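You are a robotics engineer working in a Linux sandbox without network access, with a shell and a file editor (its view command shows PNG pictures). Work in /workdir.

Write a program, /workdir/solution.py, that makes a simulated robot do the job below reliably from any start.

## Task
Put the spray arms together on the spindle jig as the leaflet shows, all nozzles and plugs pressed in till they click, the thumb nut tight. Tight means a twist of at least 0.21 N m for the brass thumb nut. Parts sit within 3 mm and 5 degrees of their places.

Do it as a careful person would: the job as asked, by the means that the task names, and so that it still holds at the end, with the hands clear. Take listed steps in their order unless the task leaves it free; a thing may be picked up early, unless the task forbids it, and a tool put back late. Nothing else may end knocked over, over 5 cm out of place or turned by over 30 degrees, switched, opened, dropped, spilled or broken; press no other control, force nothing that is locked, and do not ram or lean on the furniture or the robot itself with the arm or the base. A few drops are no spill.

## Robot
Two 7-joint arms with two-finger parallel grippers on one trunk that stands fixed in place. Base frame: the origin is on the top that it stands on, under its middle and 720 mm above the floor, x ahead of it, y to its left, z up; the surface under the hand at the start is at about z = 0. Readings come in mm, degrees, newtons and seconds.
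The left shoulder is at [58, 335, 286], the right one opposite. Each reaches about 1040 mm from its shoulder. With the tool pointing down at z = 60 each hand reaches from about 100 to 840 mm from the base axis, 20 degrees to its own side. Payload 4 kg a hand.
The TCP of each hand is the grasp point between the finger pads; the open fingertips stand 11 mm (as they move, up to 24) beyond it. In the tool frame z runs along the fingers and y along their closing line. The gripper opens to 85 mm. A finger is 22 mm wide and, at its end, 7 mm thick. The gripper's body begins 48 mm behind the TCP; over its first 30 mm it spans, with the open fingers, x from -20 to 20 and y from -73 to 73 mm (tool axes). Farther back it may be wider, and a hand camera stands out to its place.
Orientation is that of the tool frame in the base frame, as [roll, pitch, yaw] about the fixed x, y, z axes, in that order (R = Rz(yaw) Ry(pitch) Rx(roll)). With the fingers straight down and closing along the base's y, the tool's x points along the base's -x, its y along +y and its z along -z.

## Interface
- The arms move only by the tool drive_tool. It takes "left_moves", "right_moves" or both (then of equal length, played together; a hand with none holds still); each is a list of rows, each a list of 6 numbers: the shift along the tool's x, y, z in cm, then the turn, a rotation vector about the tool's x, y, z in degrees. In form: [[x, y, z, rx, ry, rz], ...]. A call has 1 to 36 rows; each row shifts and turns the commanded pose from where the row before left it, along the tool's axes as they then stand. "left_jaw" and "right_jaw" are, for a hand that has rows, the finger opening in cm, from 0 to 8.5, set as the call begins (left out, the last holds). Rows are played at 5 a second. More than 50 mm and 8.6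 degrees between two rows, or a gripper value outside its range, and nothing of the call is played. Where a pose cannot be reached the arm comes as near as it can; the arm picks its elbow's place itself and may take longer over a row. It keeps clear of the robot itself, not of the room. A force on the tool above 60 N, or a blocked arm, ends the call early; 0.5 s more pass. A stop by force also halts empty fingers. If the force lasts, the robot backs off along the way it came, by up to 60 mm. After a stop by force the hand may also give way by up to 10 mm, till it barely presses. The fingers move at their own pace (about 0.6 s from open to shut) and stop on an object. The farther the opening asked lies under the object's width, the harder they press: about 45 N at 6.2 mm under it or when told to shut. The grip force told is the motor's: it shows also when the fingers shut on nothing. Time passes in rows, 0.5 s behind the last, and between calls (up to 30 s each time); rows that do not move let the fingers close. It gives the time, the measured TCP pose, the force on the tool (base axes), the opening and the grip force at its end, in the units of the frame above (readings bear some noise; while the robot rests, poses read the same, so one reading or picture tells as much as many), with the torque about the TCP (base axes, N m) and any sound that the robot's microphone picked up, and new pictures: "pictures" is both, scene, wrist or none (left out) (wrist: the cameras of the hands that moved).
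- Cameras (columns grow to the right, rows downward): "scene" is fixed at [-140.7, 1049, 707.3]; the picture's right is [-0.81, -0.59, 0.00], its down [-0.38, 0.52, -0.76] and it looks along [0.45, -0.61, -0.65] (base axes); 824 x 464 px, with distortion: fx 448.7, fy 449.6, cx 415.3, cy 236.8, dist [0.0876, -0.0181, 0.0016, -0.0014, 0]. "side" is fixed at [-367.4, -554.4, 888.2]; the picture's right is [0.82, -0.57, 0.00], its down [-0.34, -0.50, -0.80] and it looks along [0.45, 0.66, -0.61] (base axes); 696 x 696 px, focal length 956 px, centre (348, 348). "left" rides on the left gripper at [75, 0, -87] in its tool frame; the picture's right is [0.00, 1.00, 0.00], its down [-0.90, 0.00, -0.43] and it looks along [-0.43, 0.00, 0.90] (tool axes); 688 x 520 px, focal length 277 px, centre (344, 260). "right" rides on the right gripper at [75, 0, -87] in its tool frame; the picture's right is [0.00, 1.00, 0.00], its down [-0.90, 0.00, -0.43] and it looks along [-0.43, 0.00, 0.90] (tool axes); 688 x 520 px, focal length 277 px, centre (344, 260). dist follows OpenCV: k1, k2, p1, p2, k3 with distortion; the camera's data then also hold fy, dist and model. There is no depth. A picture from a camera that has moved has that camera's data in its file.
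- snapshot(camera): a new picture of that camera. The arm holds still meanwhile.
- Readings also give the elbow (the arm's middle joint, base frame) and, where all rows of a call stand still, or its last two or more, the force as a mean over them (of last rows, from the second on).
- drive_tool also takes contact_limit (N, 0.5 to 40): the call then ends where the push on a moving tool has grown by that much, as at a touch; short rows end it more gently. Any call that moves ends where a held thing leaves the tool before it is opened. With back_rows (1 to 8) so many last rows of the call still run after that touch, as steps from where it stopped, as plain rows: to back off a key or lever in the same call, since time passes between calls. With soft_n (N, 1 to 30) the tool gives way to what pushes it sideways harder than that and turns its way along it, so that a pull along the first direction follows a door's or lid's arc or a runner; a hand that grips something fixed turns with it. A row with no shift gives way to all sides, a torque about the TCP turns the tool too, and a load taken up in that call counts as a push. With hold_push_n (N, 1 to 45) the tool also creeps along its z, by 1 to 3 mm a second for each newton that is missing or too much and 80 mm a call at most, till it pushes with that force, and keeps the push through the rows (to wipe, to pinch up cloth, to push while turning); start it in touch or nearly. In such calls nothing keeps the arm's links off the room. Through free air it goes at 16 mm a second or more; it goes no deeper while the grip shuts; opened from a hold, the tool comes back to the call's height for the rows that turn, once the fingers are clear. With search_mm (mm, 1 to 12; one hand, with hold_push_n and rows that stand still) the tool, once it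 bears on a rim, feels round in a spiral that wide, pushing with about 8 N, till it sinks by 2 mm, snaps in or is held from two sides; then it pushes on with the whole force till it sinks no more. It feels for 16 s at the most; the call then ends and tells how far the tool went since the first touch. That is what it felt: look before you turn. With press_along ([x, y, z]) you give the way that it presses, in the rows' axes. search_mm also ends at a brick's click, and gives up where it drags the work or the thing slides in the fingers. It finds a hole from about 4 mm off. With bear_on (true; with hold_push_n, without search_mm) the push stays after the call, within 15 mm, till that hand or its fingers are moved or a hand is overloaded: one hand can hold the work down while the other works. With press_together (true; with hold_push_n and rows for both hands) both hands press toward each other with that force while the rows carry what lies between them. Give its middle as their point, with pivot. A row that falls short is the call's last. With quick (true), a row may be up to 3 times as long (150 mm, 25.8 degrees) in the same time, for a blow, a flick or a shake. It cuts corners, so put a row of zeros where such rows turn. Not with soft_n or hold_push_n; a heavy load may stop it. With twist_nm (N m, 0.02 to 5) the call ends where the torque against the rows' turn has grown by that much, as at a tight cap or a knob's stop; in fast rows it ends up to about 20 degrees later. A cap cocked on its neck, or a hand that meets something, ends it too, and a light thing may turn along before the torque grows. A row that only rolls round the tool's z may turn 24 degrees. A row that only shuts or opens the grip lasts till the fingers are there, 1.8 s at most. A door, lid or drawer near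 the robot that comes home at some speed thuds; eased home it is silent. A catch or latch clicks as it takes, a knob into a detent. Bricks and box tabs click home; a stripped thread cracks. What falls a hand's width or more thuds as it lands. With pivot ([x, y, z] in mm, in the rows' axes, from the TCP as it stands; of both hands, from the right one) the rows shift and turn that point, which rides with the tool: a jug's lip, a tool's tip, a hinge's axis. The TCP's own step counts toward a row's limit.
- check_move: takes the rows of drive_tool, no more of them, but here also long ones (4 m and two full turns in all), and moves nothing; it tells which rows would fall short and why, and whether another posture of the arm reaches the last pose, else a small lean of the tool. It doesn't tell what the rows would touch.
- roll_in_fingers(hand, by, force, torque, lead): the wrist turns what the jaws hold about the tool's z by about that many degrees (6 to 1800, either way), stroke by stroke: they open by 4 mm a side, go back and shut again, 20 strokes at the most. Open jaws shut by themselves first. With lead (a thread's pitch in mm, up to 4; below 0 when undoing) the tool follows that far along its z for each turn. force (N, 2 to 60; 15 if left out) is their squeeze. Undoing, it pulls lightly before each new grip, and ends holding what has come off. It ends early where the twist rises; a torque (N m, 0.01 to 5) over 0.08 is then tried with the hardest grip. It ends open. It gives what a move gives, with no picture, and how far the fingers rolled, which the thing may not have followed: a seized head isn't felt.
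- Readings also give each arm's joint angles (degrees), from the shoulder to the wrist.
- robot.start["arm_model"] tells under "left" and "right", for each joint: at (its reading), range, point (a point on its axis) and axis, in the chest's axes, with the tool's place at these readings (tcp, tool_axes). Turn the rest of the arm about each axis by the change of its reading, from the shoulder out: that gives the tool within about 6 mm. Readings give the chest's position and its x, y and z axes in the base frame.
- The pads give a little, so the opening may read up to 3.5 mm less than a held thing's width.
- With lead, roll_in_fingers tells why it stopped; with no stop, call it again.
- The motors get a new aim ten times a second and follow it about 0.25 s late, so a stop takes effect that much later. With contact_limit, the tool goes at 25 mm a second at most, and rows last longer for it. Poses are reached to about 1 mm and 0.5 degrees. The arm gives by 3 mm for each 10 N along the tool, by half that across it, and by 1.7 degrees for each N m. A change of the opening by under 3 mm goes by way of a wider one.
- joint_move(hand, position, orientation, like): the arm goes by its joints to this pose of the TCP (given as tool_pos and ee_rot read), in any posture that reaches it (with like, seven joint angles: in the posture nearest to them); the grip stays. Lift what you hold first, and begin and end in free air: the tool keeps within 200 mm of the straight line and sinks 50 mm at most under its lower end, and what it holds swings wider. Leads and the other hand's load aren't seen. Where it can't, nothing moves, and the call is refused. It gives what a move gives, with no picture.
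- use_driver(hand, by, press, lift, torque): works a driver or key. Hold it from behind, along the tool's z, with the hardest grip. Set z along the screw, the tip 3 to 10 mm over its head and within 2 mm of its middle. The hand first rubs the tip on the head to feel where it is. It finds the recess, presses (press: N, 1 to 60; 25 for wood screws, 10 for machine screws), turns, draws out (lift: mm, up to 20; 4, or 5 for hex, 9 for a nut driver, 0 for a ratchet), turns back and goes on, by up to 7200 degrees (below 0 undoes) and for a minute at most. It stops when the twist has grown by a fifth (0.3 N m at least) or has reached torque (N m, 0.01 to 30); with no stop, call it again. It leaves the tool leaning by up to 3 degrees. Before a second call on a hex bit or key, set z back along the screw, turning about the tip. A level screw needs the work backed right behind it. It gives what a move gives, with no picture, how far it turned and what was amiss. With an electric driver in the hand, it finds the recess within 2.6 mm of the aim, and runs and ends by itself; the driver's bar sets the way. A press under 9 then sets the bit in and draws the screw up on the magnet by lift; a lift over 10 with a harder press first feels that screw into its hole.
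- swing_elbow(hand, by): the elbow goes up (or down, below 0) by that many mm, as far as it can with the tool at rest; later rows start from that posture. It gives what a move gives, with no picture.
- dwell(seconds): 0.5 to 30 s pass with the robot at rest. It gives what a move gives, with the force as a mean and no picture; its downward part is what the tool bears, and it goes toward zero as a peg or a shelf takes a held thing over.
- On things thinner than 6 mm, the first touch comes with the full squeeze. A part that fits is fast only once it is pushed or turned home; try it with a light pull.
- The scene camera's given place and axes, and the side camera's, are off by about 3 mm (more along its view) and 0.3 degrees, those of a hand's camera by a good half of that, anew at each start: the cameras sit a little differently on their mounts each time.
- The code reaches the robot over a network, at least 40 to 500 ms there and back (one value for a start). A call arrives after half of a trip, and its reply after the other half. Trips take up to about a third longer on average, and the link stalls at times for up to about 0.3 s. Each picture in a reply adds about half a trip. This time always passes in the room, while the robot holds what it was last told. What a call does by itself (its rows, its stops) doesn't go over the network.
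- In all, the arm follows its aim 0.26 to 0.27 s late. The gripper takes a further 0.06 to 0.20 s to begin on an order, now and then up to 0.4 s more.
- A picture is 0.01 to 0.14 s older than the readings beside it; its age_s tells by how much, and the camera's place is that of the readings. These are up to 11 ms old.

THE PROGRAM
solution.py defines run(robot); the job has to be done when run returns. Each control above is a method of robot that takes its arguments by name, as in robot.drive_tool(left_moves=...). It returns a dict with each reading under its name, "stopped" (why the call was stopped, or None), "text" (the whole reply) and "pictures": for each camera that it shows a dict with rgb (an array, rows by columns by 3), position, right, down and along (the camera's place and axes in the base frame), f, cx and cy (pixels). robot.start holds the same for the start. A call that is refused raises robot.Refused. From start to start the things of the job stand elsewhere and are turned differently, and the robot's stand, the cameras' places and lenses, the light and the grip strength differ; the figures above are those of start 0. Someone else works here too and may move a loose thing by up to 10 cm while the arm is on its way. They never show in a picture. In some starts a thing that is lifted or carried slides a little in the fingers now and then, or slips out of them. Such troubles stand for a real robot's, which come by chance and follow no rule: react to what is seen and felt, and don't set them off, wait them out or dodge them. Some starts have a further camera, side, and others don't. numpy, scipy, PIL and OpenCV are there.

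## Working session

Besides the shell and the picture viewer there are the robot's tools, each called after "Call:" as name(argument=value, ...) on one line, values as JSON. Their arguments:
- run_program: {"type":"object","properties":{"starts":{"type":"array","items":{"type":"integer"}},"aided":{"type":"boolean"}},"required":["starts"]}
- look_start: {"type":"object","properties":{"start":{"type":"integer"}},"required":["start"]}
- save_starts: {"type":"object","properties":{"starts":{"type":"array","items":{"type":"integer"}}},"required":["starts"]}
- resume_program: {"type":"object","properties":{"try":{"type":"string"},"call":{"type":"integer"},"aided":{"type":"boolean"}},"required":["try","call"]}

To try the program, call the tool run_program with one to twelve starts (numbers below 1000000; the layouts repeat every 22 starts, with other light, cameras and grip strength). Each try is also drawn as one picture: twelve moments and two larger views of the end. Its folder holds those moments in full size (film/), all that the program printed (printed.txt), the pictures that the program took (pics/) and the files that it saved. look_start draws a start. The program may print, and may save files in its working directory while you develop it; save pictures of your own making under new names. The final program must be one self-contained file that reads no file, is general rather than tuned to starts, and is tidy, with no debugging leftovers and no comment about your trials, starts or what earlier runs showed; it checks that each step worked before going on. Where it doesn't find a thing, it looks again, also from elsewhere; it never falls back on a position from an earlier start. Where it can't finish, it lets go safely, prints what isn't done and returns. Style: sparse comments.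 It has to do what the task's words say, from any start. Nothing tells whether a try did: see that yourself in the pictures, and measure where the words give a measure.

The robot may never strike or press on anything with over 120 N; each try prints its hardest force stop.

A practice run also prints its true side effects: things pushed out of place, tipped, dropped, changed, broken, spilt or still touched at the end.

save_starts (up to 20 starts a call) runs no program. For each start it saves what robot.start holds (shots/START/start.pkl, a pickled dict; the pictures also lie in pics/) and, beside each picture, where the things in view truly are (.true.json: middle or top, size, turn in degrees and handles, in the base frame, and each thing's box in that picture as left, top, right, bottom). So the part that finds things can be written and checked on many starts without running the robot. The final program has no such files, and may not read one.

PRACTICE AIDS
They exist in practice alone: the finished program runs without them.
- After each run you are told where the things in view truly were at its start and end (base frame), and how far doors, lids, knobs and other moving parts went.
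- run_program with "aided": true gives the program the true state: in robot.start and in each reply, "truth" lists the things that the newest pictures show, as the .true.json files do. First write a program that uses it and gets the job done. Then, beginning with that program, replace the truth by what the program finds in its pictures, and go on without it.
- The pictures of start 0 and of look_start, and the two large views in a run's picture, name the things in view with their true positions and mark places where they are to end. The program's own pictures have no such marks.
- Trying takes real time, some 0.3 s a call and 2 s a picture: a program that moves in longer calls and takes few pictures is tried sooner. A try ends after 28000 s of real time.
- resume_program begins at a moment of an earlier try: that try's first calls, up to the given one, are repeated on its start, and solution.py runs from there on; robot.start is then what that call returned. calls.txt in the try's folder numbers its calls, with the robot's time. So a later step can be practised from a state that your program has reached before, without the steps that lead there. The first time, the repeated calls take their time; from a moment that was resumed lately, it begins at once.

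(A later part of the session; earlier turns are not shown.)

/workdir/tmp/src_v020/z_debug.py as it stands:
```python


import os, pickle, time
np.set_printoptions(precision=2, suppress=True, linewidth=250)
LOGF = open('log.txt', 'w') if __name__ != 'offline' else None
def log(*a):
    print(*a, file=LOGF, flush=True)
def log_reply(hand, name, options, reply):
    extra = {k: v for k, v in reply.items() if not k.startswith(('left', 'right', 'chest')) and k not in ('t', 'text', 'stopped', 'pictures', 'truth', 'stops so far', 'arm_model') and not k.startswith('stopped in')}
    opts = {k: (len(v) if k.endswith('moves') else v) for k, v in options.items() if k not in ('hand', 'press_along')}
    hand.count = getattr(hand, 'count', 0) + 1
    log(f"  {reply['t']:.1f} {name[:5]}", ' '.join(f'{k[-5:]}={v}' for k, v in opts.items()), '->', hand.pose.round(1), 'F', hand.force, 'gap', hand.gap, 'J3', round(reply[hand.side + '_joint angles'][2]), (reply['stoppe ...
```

```bash
cd /workdir; wc -l src/*.py; cat build.sh; ls; ls tmp | head -100
```

```text
   69 src/a_base.py
  139 src/b_parts.py
  279 src/c_vision.py
  274 src/d_plan.py
  139 src/e_hand.py
  251 src/f_bench.py
  512 src/g_job.py
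   20 src/z_debug.py
 1683 total
#!/bin/bash
# ./build.sh [final] [extra.py] : concatenates src into solution.py ("final" strips lines marked #DBG)
cd /workdir
if [ "$1" = final ]; then cat src/[a-g]_*.py | grep -v '#DBG' > solution.py
else cat src/[a-g]_*.py src/z_debug.py $1 > solution.py; fi
python -m py_compile solution.py && wc -l solution.py
__pycache__
build.sh
exp1.py
exp2.py
exp3.py
exp4.py
exp5.py
exp6.py
exp7.py
exp8.py
exp9.py
lib0.py
lib1.py
lib2.py
pics
runs
shots
solution.py
src
start0
survey0.py
tmp
a.png
a.txt
a0.txt
a1.txt
b.png
b.txt
b0.txt
b1.py
b1.txt
b2.py
b3.py
c1.py
c2.py
c3.py
d25.py
d26.py
e1.py
e2.py
ed.py
efit.py
f1.py
f1_0.txt
f1_1.txt
fake.py
fj.py
fj2.py
fj_model.py
fp.py
g.py
j3.py
k1.py
k2.py
k3.py
k4.py
k5.py
k6.py
k7.py
keep
kin.py
layouts.pkl
layouts22.pkl
leaf.png
leaf.py
loop.txt
m0.png
m12.png
m17.py
m18.png
m25.py
m6.png
mc.py
mc0.txt
mc1.txt
mc2.py
mc2_o.pkl
mc2_r.pkl
mc2_ro.pkl
mc2_x.pkl
mc3.py
mc4.py
mc5.py
mc6.py
mont.py
mos.py
n1.py
n2.py
noroom.txt
o.png
open.txt
p1.py
p1_0.txt
p1_1.txt
p2.py
p3.py
p4.py
p5.py
p6.py
r1.py
r2.py
r3.py
r4.py
r5.py
s1.py
src_v020
src_v022
src_v025
src_v026
t1.py
t10.py
t6.py
t7.py
t7_0.txt
t7_1.txt
t8.py
t8_0.txt
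t8_1.txt
t9.py
t9_0.txt
t9_1.txt
u.py
```

```bash
cd /workdir; cat src/a_base.py src/b_parts.py
```

```text
"""Assemble the spray arm set on its spindle jig, in the leaflet's order (mm, degrees, N)."""
import itertools
from contextlib import suppress
from dataclasses import dataclass, replace
from operator import itemgetter

import cv2
import numpy as np
from scipy import ndimage
from scipy.spatial.transform import Rotation

UP = np.array([0.0, 0.0, 1.0])
first = itemgetter(0)


def turn(vector):
    return Rotation.from_rotvec(vector, degrees=True).as_matrix()


def turn_of(matrix):
    return Rotation.from_matrix(matrix).as_rotvec(degrees=True)


def about_z(angle):
    c, s = np.cos(np.radians(angle)), np.sin(np.radians(angle))
    return np.array([[c, -s, 0], [s, c, 0], [0, 0, 1]])


def about_y(angle):
    c, s = np.cos(np.radians(angle)), np.sin(np.radians(angle))
    return np.array([[c, 0, s], [0, 1, 0], [-s, 0, c]])


def tool_axes(yaw, tilt=0.0):
    """Fingers down; the camera looks toward yaw, and a tilt above 0 leans the fingers that way."""
    return about_z(yaw) @ about_y(-tilt) @ np.diag([-1.0, 1.0, -1.0])


def heading(vector):
    return np.degrees(np.arctan2(vector[1], vector[0]))


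def wrap(angle, period=360):
    return (angle + period / 2) % period - period / 2


def norm(vector):
    return np.linalg.norm(vector, axis=-1)


def at_height(point, z):
    return np.array([point[0], point[1], z], float)


def circle(radius, z, centre=(0, 0), count=32):
    a = np.arange(count) * 2 * np.pi / count
    return np.c_[centre[0] + radius * np.cos(a), centre[1] + radius * np.sin(a), np.full(count, z)]


def box(xs, ys, zs):
    return np.array(list(itertools.product(xs, ys, zs)), float)


def frame(point, axes=np.eye(3)):
    return np.block([[axes, np.reshape(point, (3, 1))], [np.zeros(3), 1]])


def placed(where, points):
    return points @ where[:3, :3].T + where[:3, 3]


# ---------------------------------------------------------------- the things on the table

@dataclass(eq=False)
class Kind:
    """A shape on its base: convex solids from the bottom up, and closed lines on its top and underside."""
    name: str
    colour: str
    width: float
    height: float
    solids: list
    lines: list
    stem: float = 0
    underside: tuple = ()
    length: float = 0
    edge: tuple = ()


@dataclass(eq=False)
class Thing:
    kind: Kind
    where: np.ndarray

    @property
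    def middle(self):
        return placed(self.where, UP * self.kind.height / 2)

    @property
    def stance(self):
        """1 upright, -1 upside down, 0 lying (an arm: on its end), or ON_EDGE."""
        return ON_EDGE if self.kind in ARMS and abs(self.where[2, 1]) > 0.7 else round(self.where[2, 2])

    @property
    def askew(self):
        """An arm that neither lies flat on the table nor stands on its end."""
        return self.kind in ARMS and self.stance != 0 and self.middle[2] > self.kind.height / 2 + 2.5

    def turned(self, vector):
        """Its frame after a turn about its own middle."""
        half = UP * self.kind.height / 2
        return self.where @ frame(half, turn(vector)) @ frame(-half)

    def levelled(self):
        """Its frame without the roll about its length, which level fingers do not follow."""
        return self.turned([-wrap(heading(self.where[2, 2:0:-1]), 90) * self.askew, 0, 0])


@dataclass(eq=False)
class Load(Thing):
    """A part in the tool frame, and its width between the pads."""
    width: float

    @property
    def least(self):
        """With the pads nearer than this, the part is not between them."""
        return min(self.width, self.kind.width) - 4


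def peg(name, colour, stem_width, stem, width, height, nozzle):
    r, s = width / 2, stem_width / 2
    shank = np.r_[circle(s - 0.7, 0), circle(s, 0.7), circle(s, stem)]
    if nozzle:
        head = np.r_[circle(r, stem), circle(r, height - 4), circle(r - 2.7, height)]
        lines = [circle(0.28 * r, height)]
    else:
        head = np.r_[circle(r, stem), circle(r, height - 0.8), circle(r - 0.7, height)]
        lines = []
    return Kind(name, colour, width, height, [shank, head], lines, stem)


def ring(name, colour, width, height):
    body = np.r_[circle(width / 2, 0), circle(width / 2, height)]
    return Kind(name, colour, width, height, [body], [circle(6.5, height)], underside=(circle(6.5, 0),))


def thumb_nut():
    hub, body = np.r_[circle(10, 0), circle(10, 6)], np.r_[circle(15.6, 6), circle(15.6, 17.2), circle(14.8, 18)]
    return Kind("thumb nut", "brass", 32, 18, [hub, body], [circle(5.4, 18)], 6, (circle(10, 0), circle(5.4, 0)))


def slab(name, colour, edge, height, holes):
    """A flat thing, mirrored about both axes; edge gives the corners of one quarter."""
    half = np.r_[np.array(edge) * [-1, 1], edge[::-1]]
    outline = np.c_[np.r_[half, -half], np.full(2 * len(half), height)]
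    lines = [outline] + [circle(bore / 2, height, (x, y)) for x, y, bore in holes]
    underside = tuple(line * [1, 1, 0] for line in lines[:2])
    return Kind(name, colour, 2 * edge[-1][1], height, [], lines, 0, underside, 2 * edge[0][0], edge)


def flank(kind):
    """The rim of a flat thing's side face."""
    half = kind.lines[0][:len(kind.lines[0]) // 2]
    return np.r_[half, half[::-1] * [1, 1, 0]]


def both_ways(spans):
    return [sign * span for span in spans for sign in (-1, 1)]


def jig_solids():
    solids = [circle(1, PLATE_TOP, count=96) * np.r_[PLATE, 1], circle(16.5, COLLAR_TOP),
              np.r_[circle(6, COLLAR_TOP), circle(6, 96)]]
    for angle, (span, half, top) in CRADLES.items():
        sides = (span - 6, span + 6)
        pieces = [box(sides, (-half, half), (PLATE_TOP, top - 9))]
        pieces += [np.r_[box(sides, (s * half, s * (half - 5)), (top - 9, top - 6)),
                         box(sides, (s * half, s * (half - 1.5)), (top,))] for s in (-1, 1)]
        solids += [piece @ about_z(angle).T for piece in pieces]
    return solids


ON_EDGE = 2
PLATE = np.array([135.1, 157.5])
PLATE_TOP, COLLAR_TOP, SPINDLE_TOP, THREAD_PITCH, TRAY_TOP = 10, 20, 120, 1.5, 13
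CRADLES = {90: (124, 20.4, 41), 270: (124, 20.4, 41), 0: (103, 16.7, 87), 180: (103, 16.7, 87)}
WASH_JETS, WASH_ENDS = both_ways((50, 79, 108)), both_ways((140,))
RINSE_JETS, RINSE_ENDS = both_ways((52, 85)), both_ways((120,))

JIG = Kind("spindle jig", "any", 315, PLATE_TOP, jig_solids(), [], length=270)
BUSH = ring("bearing bush", "white", 32, 12)
SLEEVE = ring("spacer sleeve", "black", 24, 28)
THRUST_RING = ring("thrust ring", "orange", 28, 9)
NUT = thumb_nut()
WASH_NOZZLE = peg("wash nozzle", "blue", 9, 9, 16, 24, True)
LARGE_PLUG = peg("large end plug", "black", 12, 9, 21, 24, False)
RINSE_NOZZLE = peg("rinse nozzle", "yellow", 7, 8, 14, 23, True)
SMALL_PLUG = peg("small end plug", "red", 10, 8, 18, 23, False)
WASH_ARM = slab("wash arm", "any", [(156, 11.5), (154, 13.5), (40, 17), (20, 22)], 18,
                [(0, 0, 12.8)] + [(x, 0, 9.4) for x in WASH_JETS] + [(x, 0, 12.4) for x in WASH_ENDS])
RINSE_ARM = slab("rinse arm", "green", [(134, 9), (132, 11), (32, 11), (16, 18)], 15,
                 [(0, 0, 12.8)] + [(x, 0, 7.4) for x in RINSE_JETS] + [(x, 0, 10.4) for x in RINSE_ENDS])
ARMS = (WASH_ARM, RINSE_ARM)
TRAYS = [slab("tray", "white", [(xs[-1] + 23, 48)], TRAY_TOP, [(x, y, 10) for x in xs for y in (-26, 26)])
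         for xs in ((-69, -23, 23, 69), (-46, 0, 46))]
SET = {TRAYS[0]: 1, TRAYS[1]: 1, WASH_ARM: 1, RINSE_ARM: 1, BUSH: 1, SLEEVE: 1, THRUST_RING: 1, NUT: 1,
       WASH_NOZZLE: 6, LARGE_PLUG: 2, RINSE_NOZZLE: 4, SMALL_PLUG: 2}
HOLES = {WASH_NOZZLE: (WASH_ARM, WASH_JETS), LARGE_PLUG: (WASH_ARM, WASH_ENDS),
         RINSE_NOZZLE: (RINSE_ARM, RINSE_JETS), SMALL_PLUG: (RINSE_ARM, RINSE_ENDS)}
```

```bash
cd /workdir; cat src/c_vision.py
```

```text
# ---------------------------------------------------------------- seeing

ON_TABLE = np.array([6, 6, 1e-3, 1e-3, 1e-3, 15])
MOUNT_PLAY = np.array([2, 2, 2, 0.3, 0.3, 0.3])
GRID = 1.5
HUES = {"red": (0, 11), "orange": (21, 9), "brass": (47, 16), "yellow": (48, 15), "green": (140, 30), "blue": (223, 25)}


def sample(image, uv, method=cv2.INTER_LINEAR):
    uv = uv.astype(np.float32)
    return cv2.remap(image, uv[..., 0], uv[..., 1], method, borderMode=cv2.BORDER_REPLICATE)


class View:
    """A picture of the hand's camera; mount is the shared correction of that camera's place."""

    def __init__(self, picture, gap, mount):
        self.image = cv2.GaussianBlur(np.sqrt(255 * np.float32(picture["rgb"])), (0, 0), 0.6)
        sparse = self.image[::8, ::8].reshape(-1, 3) + 1
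        self.image /= np.median(sparse / sparse.mean(1, keepdims=True), 0)
        axes = Rotation.from_matrix(np.array([picture[key] for key in ("right", "down", "along")]).T).as_matrix()
        self.given, self.mount = frame(picture["position"], axes), mount
        self.focal, self.centre = picture["f"], np.array([picture["cx"], picture["cy"]]) - 0.5
        rows, columns = np.indices(self.image.shape[:2])
        aside, tips = np.abs(columns - self.centre[0]), 279 + 15 * (gap / 85) ** 3
        free = (rows < tips + np.maximum(aside - 2.3 * gap / 2 - 70, 0) * 0.25) | ((aside < 2.2 * gap / 2) & (rows < 428))
        self.sight = np.pad(np.float32(3000 * free[3:, 3:-3]), ((3, 0), (3, 3)))

    @property
    def camera(self):
        return self.given @ frame(self.mount[:3], turn(self.mount[3:]))

    def local(self, points):
        camera = self.camera
        return (points - camera[:3, 3]) @ camera[:3, :3]

    def pixels(self, points):
        local = self.local(points)
        return local[..., :2] / np.maximum(local[..., 2:], 1) * self.focal + self.centre

    def shows(self, points):
        depth = self.local(points)[..., 2]
        whole = np.clip(np.rint(self.pixels(points)), 0, np.array(self.sight.shape[::-1]) - 1).astype(int)
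        return (depth > 20) & (depth < self.sight[whole[..., 1], whole[..., 0]])

    def hide(self, bodies):
        """Leave out what lies behind these convex bodies, each given by its corners."""
        drawn = np.full_like(self.sight, 3000)
        for points in sorted(bodies, key=lambda points: -self.local(points.mean(0))[2]):
            ahead = points[self.local(points)[:, 2] > 15]
            if len(ahead) > 2:
                cv2.fillConvexPoly(drawn, cv2.convexHull(np.int32(self.pixels(ahead))), self.local(ahead.mean(0))[2])
        self.sight = np.minimum(self.sight, drawn)


def contours(view, kind, where, spacing=2.5):
    """Visible points of the kind's edges, with their normals in the picture."""
    points, normals = np.zeros((0, 3)), np.zeros((0, 2))
    _, side, eye = placed(np.linalg.inv(where), view.camera[:3, 3])
    lines = kind.lines if eye > kind.height else list(kind.underside) if eye < 0 else []
    if Thing(kind, where).stance == ON_EDGE:
        lines = lines + [flank(kind) * [1, np.sign(side), 1]]
    for number, corners in enumerate(kind.solids[::1 if eye > kind.stem else -1] + lines):
        corners = placed(where, corners)
        uv = view.pixels(corners)
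        solid = number < len(kind.solids)
        if solid:
            order = cv2.convexHull(np.float32(uv), returnPoints=False).ravel()
            corners, uv = corners[order], uv[order]
        sides = np.roll(uv, -1, 0) - uv
        lengths = np.maximum(norm(sides), 1e-6)
        outward = sides[:, ::-1] * [1, -1] / lengths[:, None]
        if solid:
            seen = ((view.pixels(points)[:, None] - uv) * outward).sum(2).max(1) > 0.7
            points, normals = points[seen], normals[seen]
        ends = np.cumsum(lengths)
        count = int(np.clip(ends[-1] / spacing, 8, 250))
        marks = (np.arange(count) + 0.5) * ends[-1] / count
        k = np.searchsorted(ends, marks)
        share = (1 - (ends[k] - marks) / lengths[k])[:, None]
        points = np.r_[points, corners[k] * (1 - share) + np.roll(corners, -1, 0)[k] * share]
        normals = np.r_[normals, outward[k]]
    seen = view.shows(points)
    return points[seen], normals[seen]


def nearest_edges(view, points, normals, reach):
    """Offset (pixels, along the normal) of the picture's sharp edge near each point, and its weight."""
    steps = np.arange(-reach - 3, reach + 3.01, 0.25)
    profile = sample(view.image, view.pixels(points)[:, None] + steps[:, None] * normals[:, None], cv2.INTER_CUBIC)
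    slope = norm(profile[:, 4:] - profile[:, :-4]) / 1.73
    slope, steps = (slope - ndimage.grey_opening(slope, (1, 19)))[:, 8:-8], steps[10:-10]
    peak = (slope[:, 1:-1] >= slope[:, 2:]) & (slope[:, 1:-1] > slope[:, :-2])
    rating = peak * np.sqrt(slope[:, 1:-1]) * np.exp(-0.5 * (steps[1:-1] / reach) ** 2)
    rows, k = np.arange(len(points)), rating.argmax(1) + 1
    before, top, after = slope[rows, k - 1], slope[rows, k], slope[rows, k + 1]
    offset = steps[k] + 0.125 * np.clip((before - after) / np.minimum(before - 2 * top + after, -1e-3), -1, 1)
    return offset, np.clip(top / 4 - 0.4, 0, 1) * peak[rows, k - 1]


def fit(views, kind, where, play=ON_TABLE, axes=np.eye(3), reaches=(4, 3, 2, 1.5), calibrate=False):
    """Lay the kind's edges on those of the pictures. It may shift and turn by about play, in these axes."""
    prior = 1 / np.r_[play, MOUNT_PLAY if calibrate else np.full(6, 1e-4)] ** 2
    total = np.zeros(12)
    for reach in reaches:
        middle = placed(where, UP * kind.height / 2)
        slopes, offsets, weights = [np.zeros((0, 12))], [[]], [[]]
        for view in views:
            points, normals = contours(view, kind, where)
            if len(points):
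                offset, weight = nearest_edges(view, points, normals, reach)
                local = view.local(points)
                pull = np.c_[normals, -(normals * local[:, :2]).sum(1) / local[:, 2]] * view.focal / local[:, 2:]
                world = pull @ view.camera[:3, :3].T
                slopes.append(np.c_[world @ axes, np.radians(np.cross(points - middle, world)) @ axes,
                                    -pull, -np.radians(np.cross(local, pull))])
                offsets.append(offset)
                weights.append(weight)
        slopes, offsets, weights = (np.concatenate(column) for column in (slopes, offsets, weights))
        step = np.zeros(12)
        for scale in reach * np.array([1, 0.6, 0.4, 0.3, 0.25]):
            weighted = slopes.T * weights / (1 + ((offsets - slopes @ step) / scale) ** 2)
            step = np.linalg.solve(weighted @ slopes + np.diag(prior), weighted @ offsets - prior * total)
        total += step
        where = frame(middle + axes @ step[:3], turn(axes @ step[3:6])) @ frame(-middle) @ where
        if calibrate:
            views[0].mount += step[6:]
    return where


def agreement(view, kind, where):
    """The share of the kind's edges that the picture bears out."""
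    points, normals = contours(view, kind, where)
    if not len(points):
        return 0
    offset, weight = nearest_edges(view, points, normals, 1.5)
    bloom = np.clip(np.median(offset), -0.5, 0.2)
    return np.mean(weight * np.exp(-0.5 * ((offset - bloom) / 0.7) ** 2))


def outline(kind, where):
    return placed(where, kind.solids[-1] if kind.solids else kind.lines[0])


def showing(views, kind, where):
    """The nearest views that show the thing."""
    views = [view for view in views if view.shows(outline(kind, where)).mean() > 0.65]
    return sorted(views, key=lambda view: norm(view.camera[:3, 3] - where[:3, 3]))[:4]


def colour_fits(view, kind, where):
    uv = view.pixels(outline(kind, where))
    rings = (np.concatenate([uv.mean(0) + share * (uv - uv.mean(0)) for share in shares])
             for shares in ((0.55, 0.7, 0.85), (1.3, 1.5)))
    on, beside = (np.median(sample(view.image, spots[None])[0], 0) ** 2 / 255 + 1 for spots in rings)
    saturation = np.ptp(on) / on.max()
    if kind.colour in HUES:
        hue, spread = HUES[kind.colour]
        glare = kind is NUT and on.min() > 200 and on.mean() > 1.1 * beside.mean()
        return glare or saturation > 0.25 and abs(wrap(heading((2 * on[0] - on[1] - on[2], 1.73 * (on[1] - on[2]))) - hue)) < spread
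    dark = on.mean() < max(0.68 * beside.mean(), 40)
    return kind.colour == "any" or saturation < 0.25 and dark == (kind.colour == "black")


def has_colour(views, kind, where):
    return bool(views) and np.mean([colour_fits(view, kind, where) for view in views]) >= 0.5


def likeness(views, kind, where):
    if not has_colour(views, kind, where):
        return 0
    return np.mean([agreement(view, kind, where) for view in views])


def edge_field(views, z, xs, ys):
    """Seen from above at height z: the edges' directions (doubled, as a complex number), averaged over the views."""
    points = np.stack(np.meshgrid(xs, ys, [z], indexing="ij"), -1)[:, :, 0]
    field, weights = 0j, 1e-9
    for view in views:
        flat = sample(view.image, view.pixels(points))
        slope = (cv2.Sobel(flat, cv2.CV_32F, 0, 1) + 1j * cv2.Sobel(flat, cv2.CV_32F, 1, 0)) / 8
        weight = view.shows(points) * (300 / norm(points - view.camera[:3, 3])) ** 3
        field = field + weight * (slope ** 2).sum(2) / ((np.abs(slope) ** 2).sum(2) + 3 * 3 ** 2)
        weights = weights + weight
    return field / (weights + 0.05)


def top_lines(kind):
    if kind.length:
        return kind.lines or kind.solids[:1]
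    head = kind.solids[-1]
    rim = circle(kind.width / 2, head[norm(head[:, :2]) > kind.width / 2 - 1.5, 2].max())
    return [rim] + ([] if kind in HOLES else kind.lines)


def strokes(lines, spacing):
    """The middles and the spans of short pieces of these closed lines."""
    points, sides = [], []
    for line in lines:
        for a, b in zip(line, np.roll(line, -1, 0)):
            pieces = int(norm(b - a) / spacing) + 1
            points += list(a + (np.arange(pieces)[:, None] + 0.5) / pieces * (b - a))
            sides += [(b - a) / pieces] * pieces
    return np.array(points), np.array(sides)


def proposals(views, kind, low, high, count, yaws=(0,), least=0.15):
    """The places between the corners low and high where the kind's top face shows best."""
    lines = top_lines(kind)
    radius = int(norm(lines[0][:, :2]).max() / GRID) + 2
    xs, ys = (np.arange(a - radius * GRID, b + radius * GRID, GRID) for a, b in zip(low, high))
    field = edge_field(views, lines[0][0, 2], xs, ys)
    field = np.float32(np.dstack([field.real, field.imag]))
    (points, sides), scores = strokes(lines, GRID), []
    for yaw in yaws:
        along = (sides @ about_z(yaw).T) @ [1, 1j, 0]
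        cells = np.rint(points @ about_z(yaw).T / GRID)[:, :2].astype(int) + radius
        stamp = np.zeros((2 * radius + 1,) * 2, complex)
        np.add.at(stamp, tuple(cells.T), -along ** 2 / np.abs(along) / np.abs(along).sum())
        scores.append(cv2.matchTemplate(field, np.float32(np.dstack([stamp.real, stamp.imag])), cv2.TM_CCORR))
    best, which = np.max(scores, 0), np.argmax(scores, 0)
    peaks = np.argwhere((best == ndimage.maximum_filter(best, 9)) & (best > least))
    peaks = peaks[np.argsort(-best[tuple(peaks.T)])[:count]]
    return [frame((xs[i + radius], ys[j + radius], 0), about_z(yaws[which[i, j]])) for i, j in peaks]


def edge_distances(view):
    """For twelve directions: how far each pixel is from a sharp edge that runs that way."""
    dx, dy = (cv2.Sobel(view.image, cv2.CV_32F, k, 1 - k) for k in (1, 0))
    edges = cv2.Canny(np.int16(dx), np.int16(dy), 14, 24, L2gradient=True) > 0
    runs = np.angle(-((dx + 1j * dy) ** 2).sum(2), deg=True) / 2
    return np.array([cv2.distanceTransform(np.uint8(~edges | (np.abs(wrap(runs - 15 * k, 180)) > 16)), cv2.DIST_L2, 3)
                     for k in range(12)])


def tumbled_proposals(views, kind, low, high, chance):
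    """Where an arm may lie at any height and lean: poses drawn by lot, the best of them refined in rounds."""
    fields, half = [edge_distances(view) for view in views], UP * kind.height / 2
    points, sides = strokes([kind.lines[0], kind.lines[1][::8]], 20)
    points, sides = np.r_[points - half, (points - half) * [1, 1, -1]], np.r_[sides, sides]
    ends, on_rim = np.stack([points, points + sides / 4]), norm(points[:, :2]) > 10

    def rate(poses, tolerance):
        axes = Rotation.from_euler("ZYX", poses[:, 3:], degrees=True).as_matrix()
        spots, total = poses[:, None, None, :3] + ends @ axes[:, None].transpose(0, 1, 3, 2), 0
        for view, field in zip(views, fields):
            facing = ((view.camera[:3, 3] - poses[:, None, :3]) @ axes - points) * points > 0
            seen, uv = facing[..., 2] | facing[..., 1] & on_rim, view.pixels(spots)
            k = np.rint(heading((uv[:, 1] - uv[:, 0]).T).T / 15).astype(int) % 12
            column, row = np.clip(np.rint(uv[:, 0]).astype(int), 0, np.array(field.shape[:0:-1]) - 1).transpose(2, 0, 1)
            along, across = (np.maximum(1 - field[j, row, column] / tolerance, 0) for j in (k, k - 6))
            total += (np.where(view.shows(spots[:, 0]), along - 0.5 * across, 0.15) * seen).sum(1) / seen.sum(1).clip(1)
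        return total

    least, most = np.array([[*low, half[2] - 2, -10, -30, -100], [*high, 100, 190, 30, 100]])
    poses = chance.triangular(least, [*(low + high) / 2, kind.height, 90, 0, 0], most, (60000, 6))
    poses[:, 3] = chance.uniform(0, 180, len(poses))
    for tolerance, kept in ((16, 1500), (11, 600), (8, 250), (6, 100), (4, 50), (3, 30), (2.5, 20), (2, 12)):
        poses = poses[np.argsort(-np.concatenate([rate(part, tolerance) for part in np.array_split(poses, 40)]))]
        cells = np.floor(poses[:, :5] / (tolerance * np.array([3, 3, 4, 1, 2])))
        best = poses[np.sort(np.unique(cells, axis=0, return_index=True)[1])[:kept]]
        steps = chance.normal(size=(8000 // kept, kept, 6)) * tolerance * [0.7, 0.7, 1, 0.3, 0.6, 5]
        poses = np.vstack([best, *(best + steps * chance.uniform(0, 1.5, (len(steps), kept, 1)))]).clip(least, most)
    return [frame(pose[:3], Rotation.from_euler("ZYX", pose[3:], degrees=True).as_matrix()) @ frame(-half) for pose in best]


def right_face(views, arm):
    """Score and place of an arm, judged also by its hub and by the nozzle holes that only its top face has."""
    def holes(where, lines):
        eyes = [placed(np.linalg.inv(where), view.camera[:3, 3]) for view in views]
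        return [agreement(view, replace(arm.kind, lines=lines), where) for view, eye in zip(views, eyes)
                if eye[2] - arm.kind.height > 0.25 * norm(eye)]

    faces = arm.where, arm.turned([180, 0, 0])
    hub = max((share for face in faces for share in holes(face, arm.kind.lines[1:2])), default=1)
    where = max(faces, key=lambda face: max(holes(face, arm.kind.lines[2:]), default=0.4 * hub))
    return min(likeness(views, arm.kind, where), hub), Thing(arm.kind, where)
```

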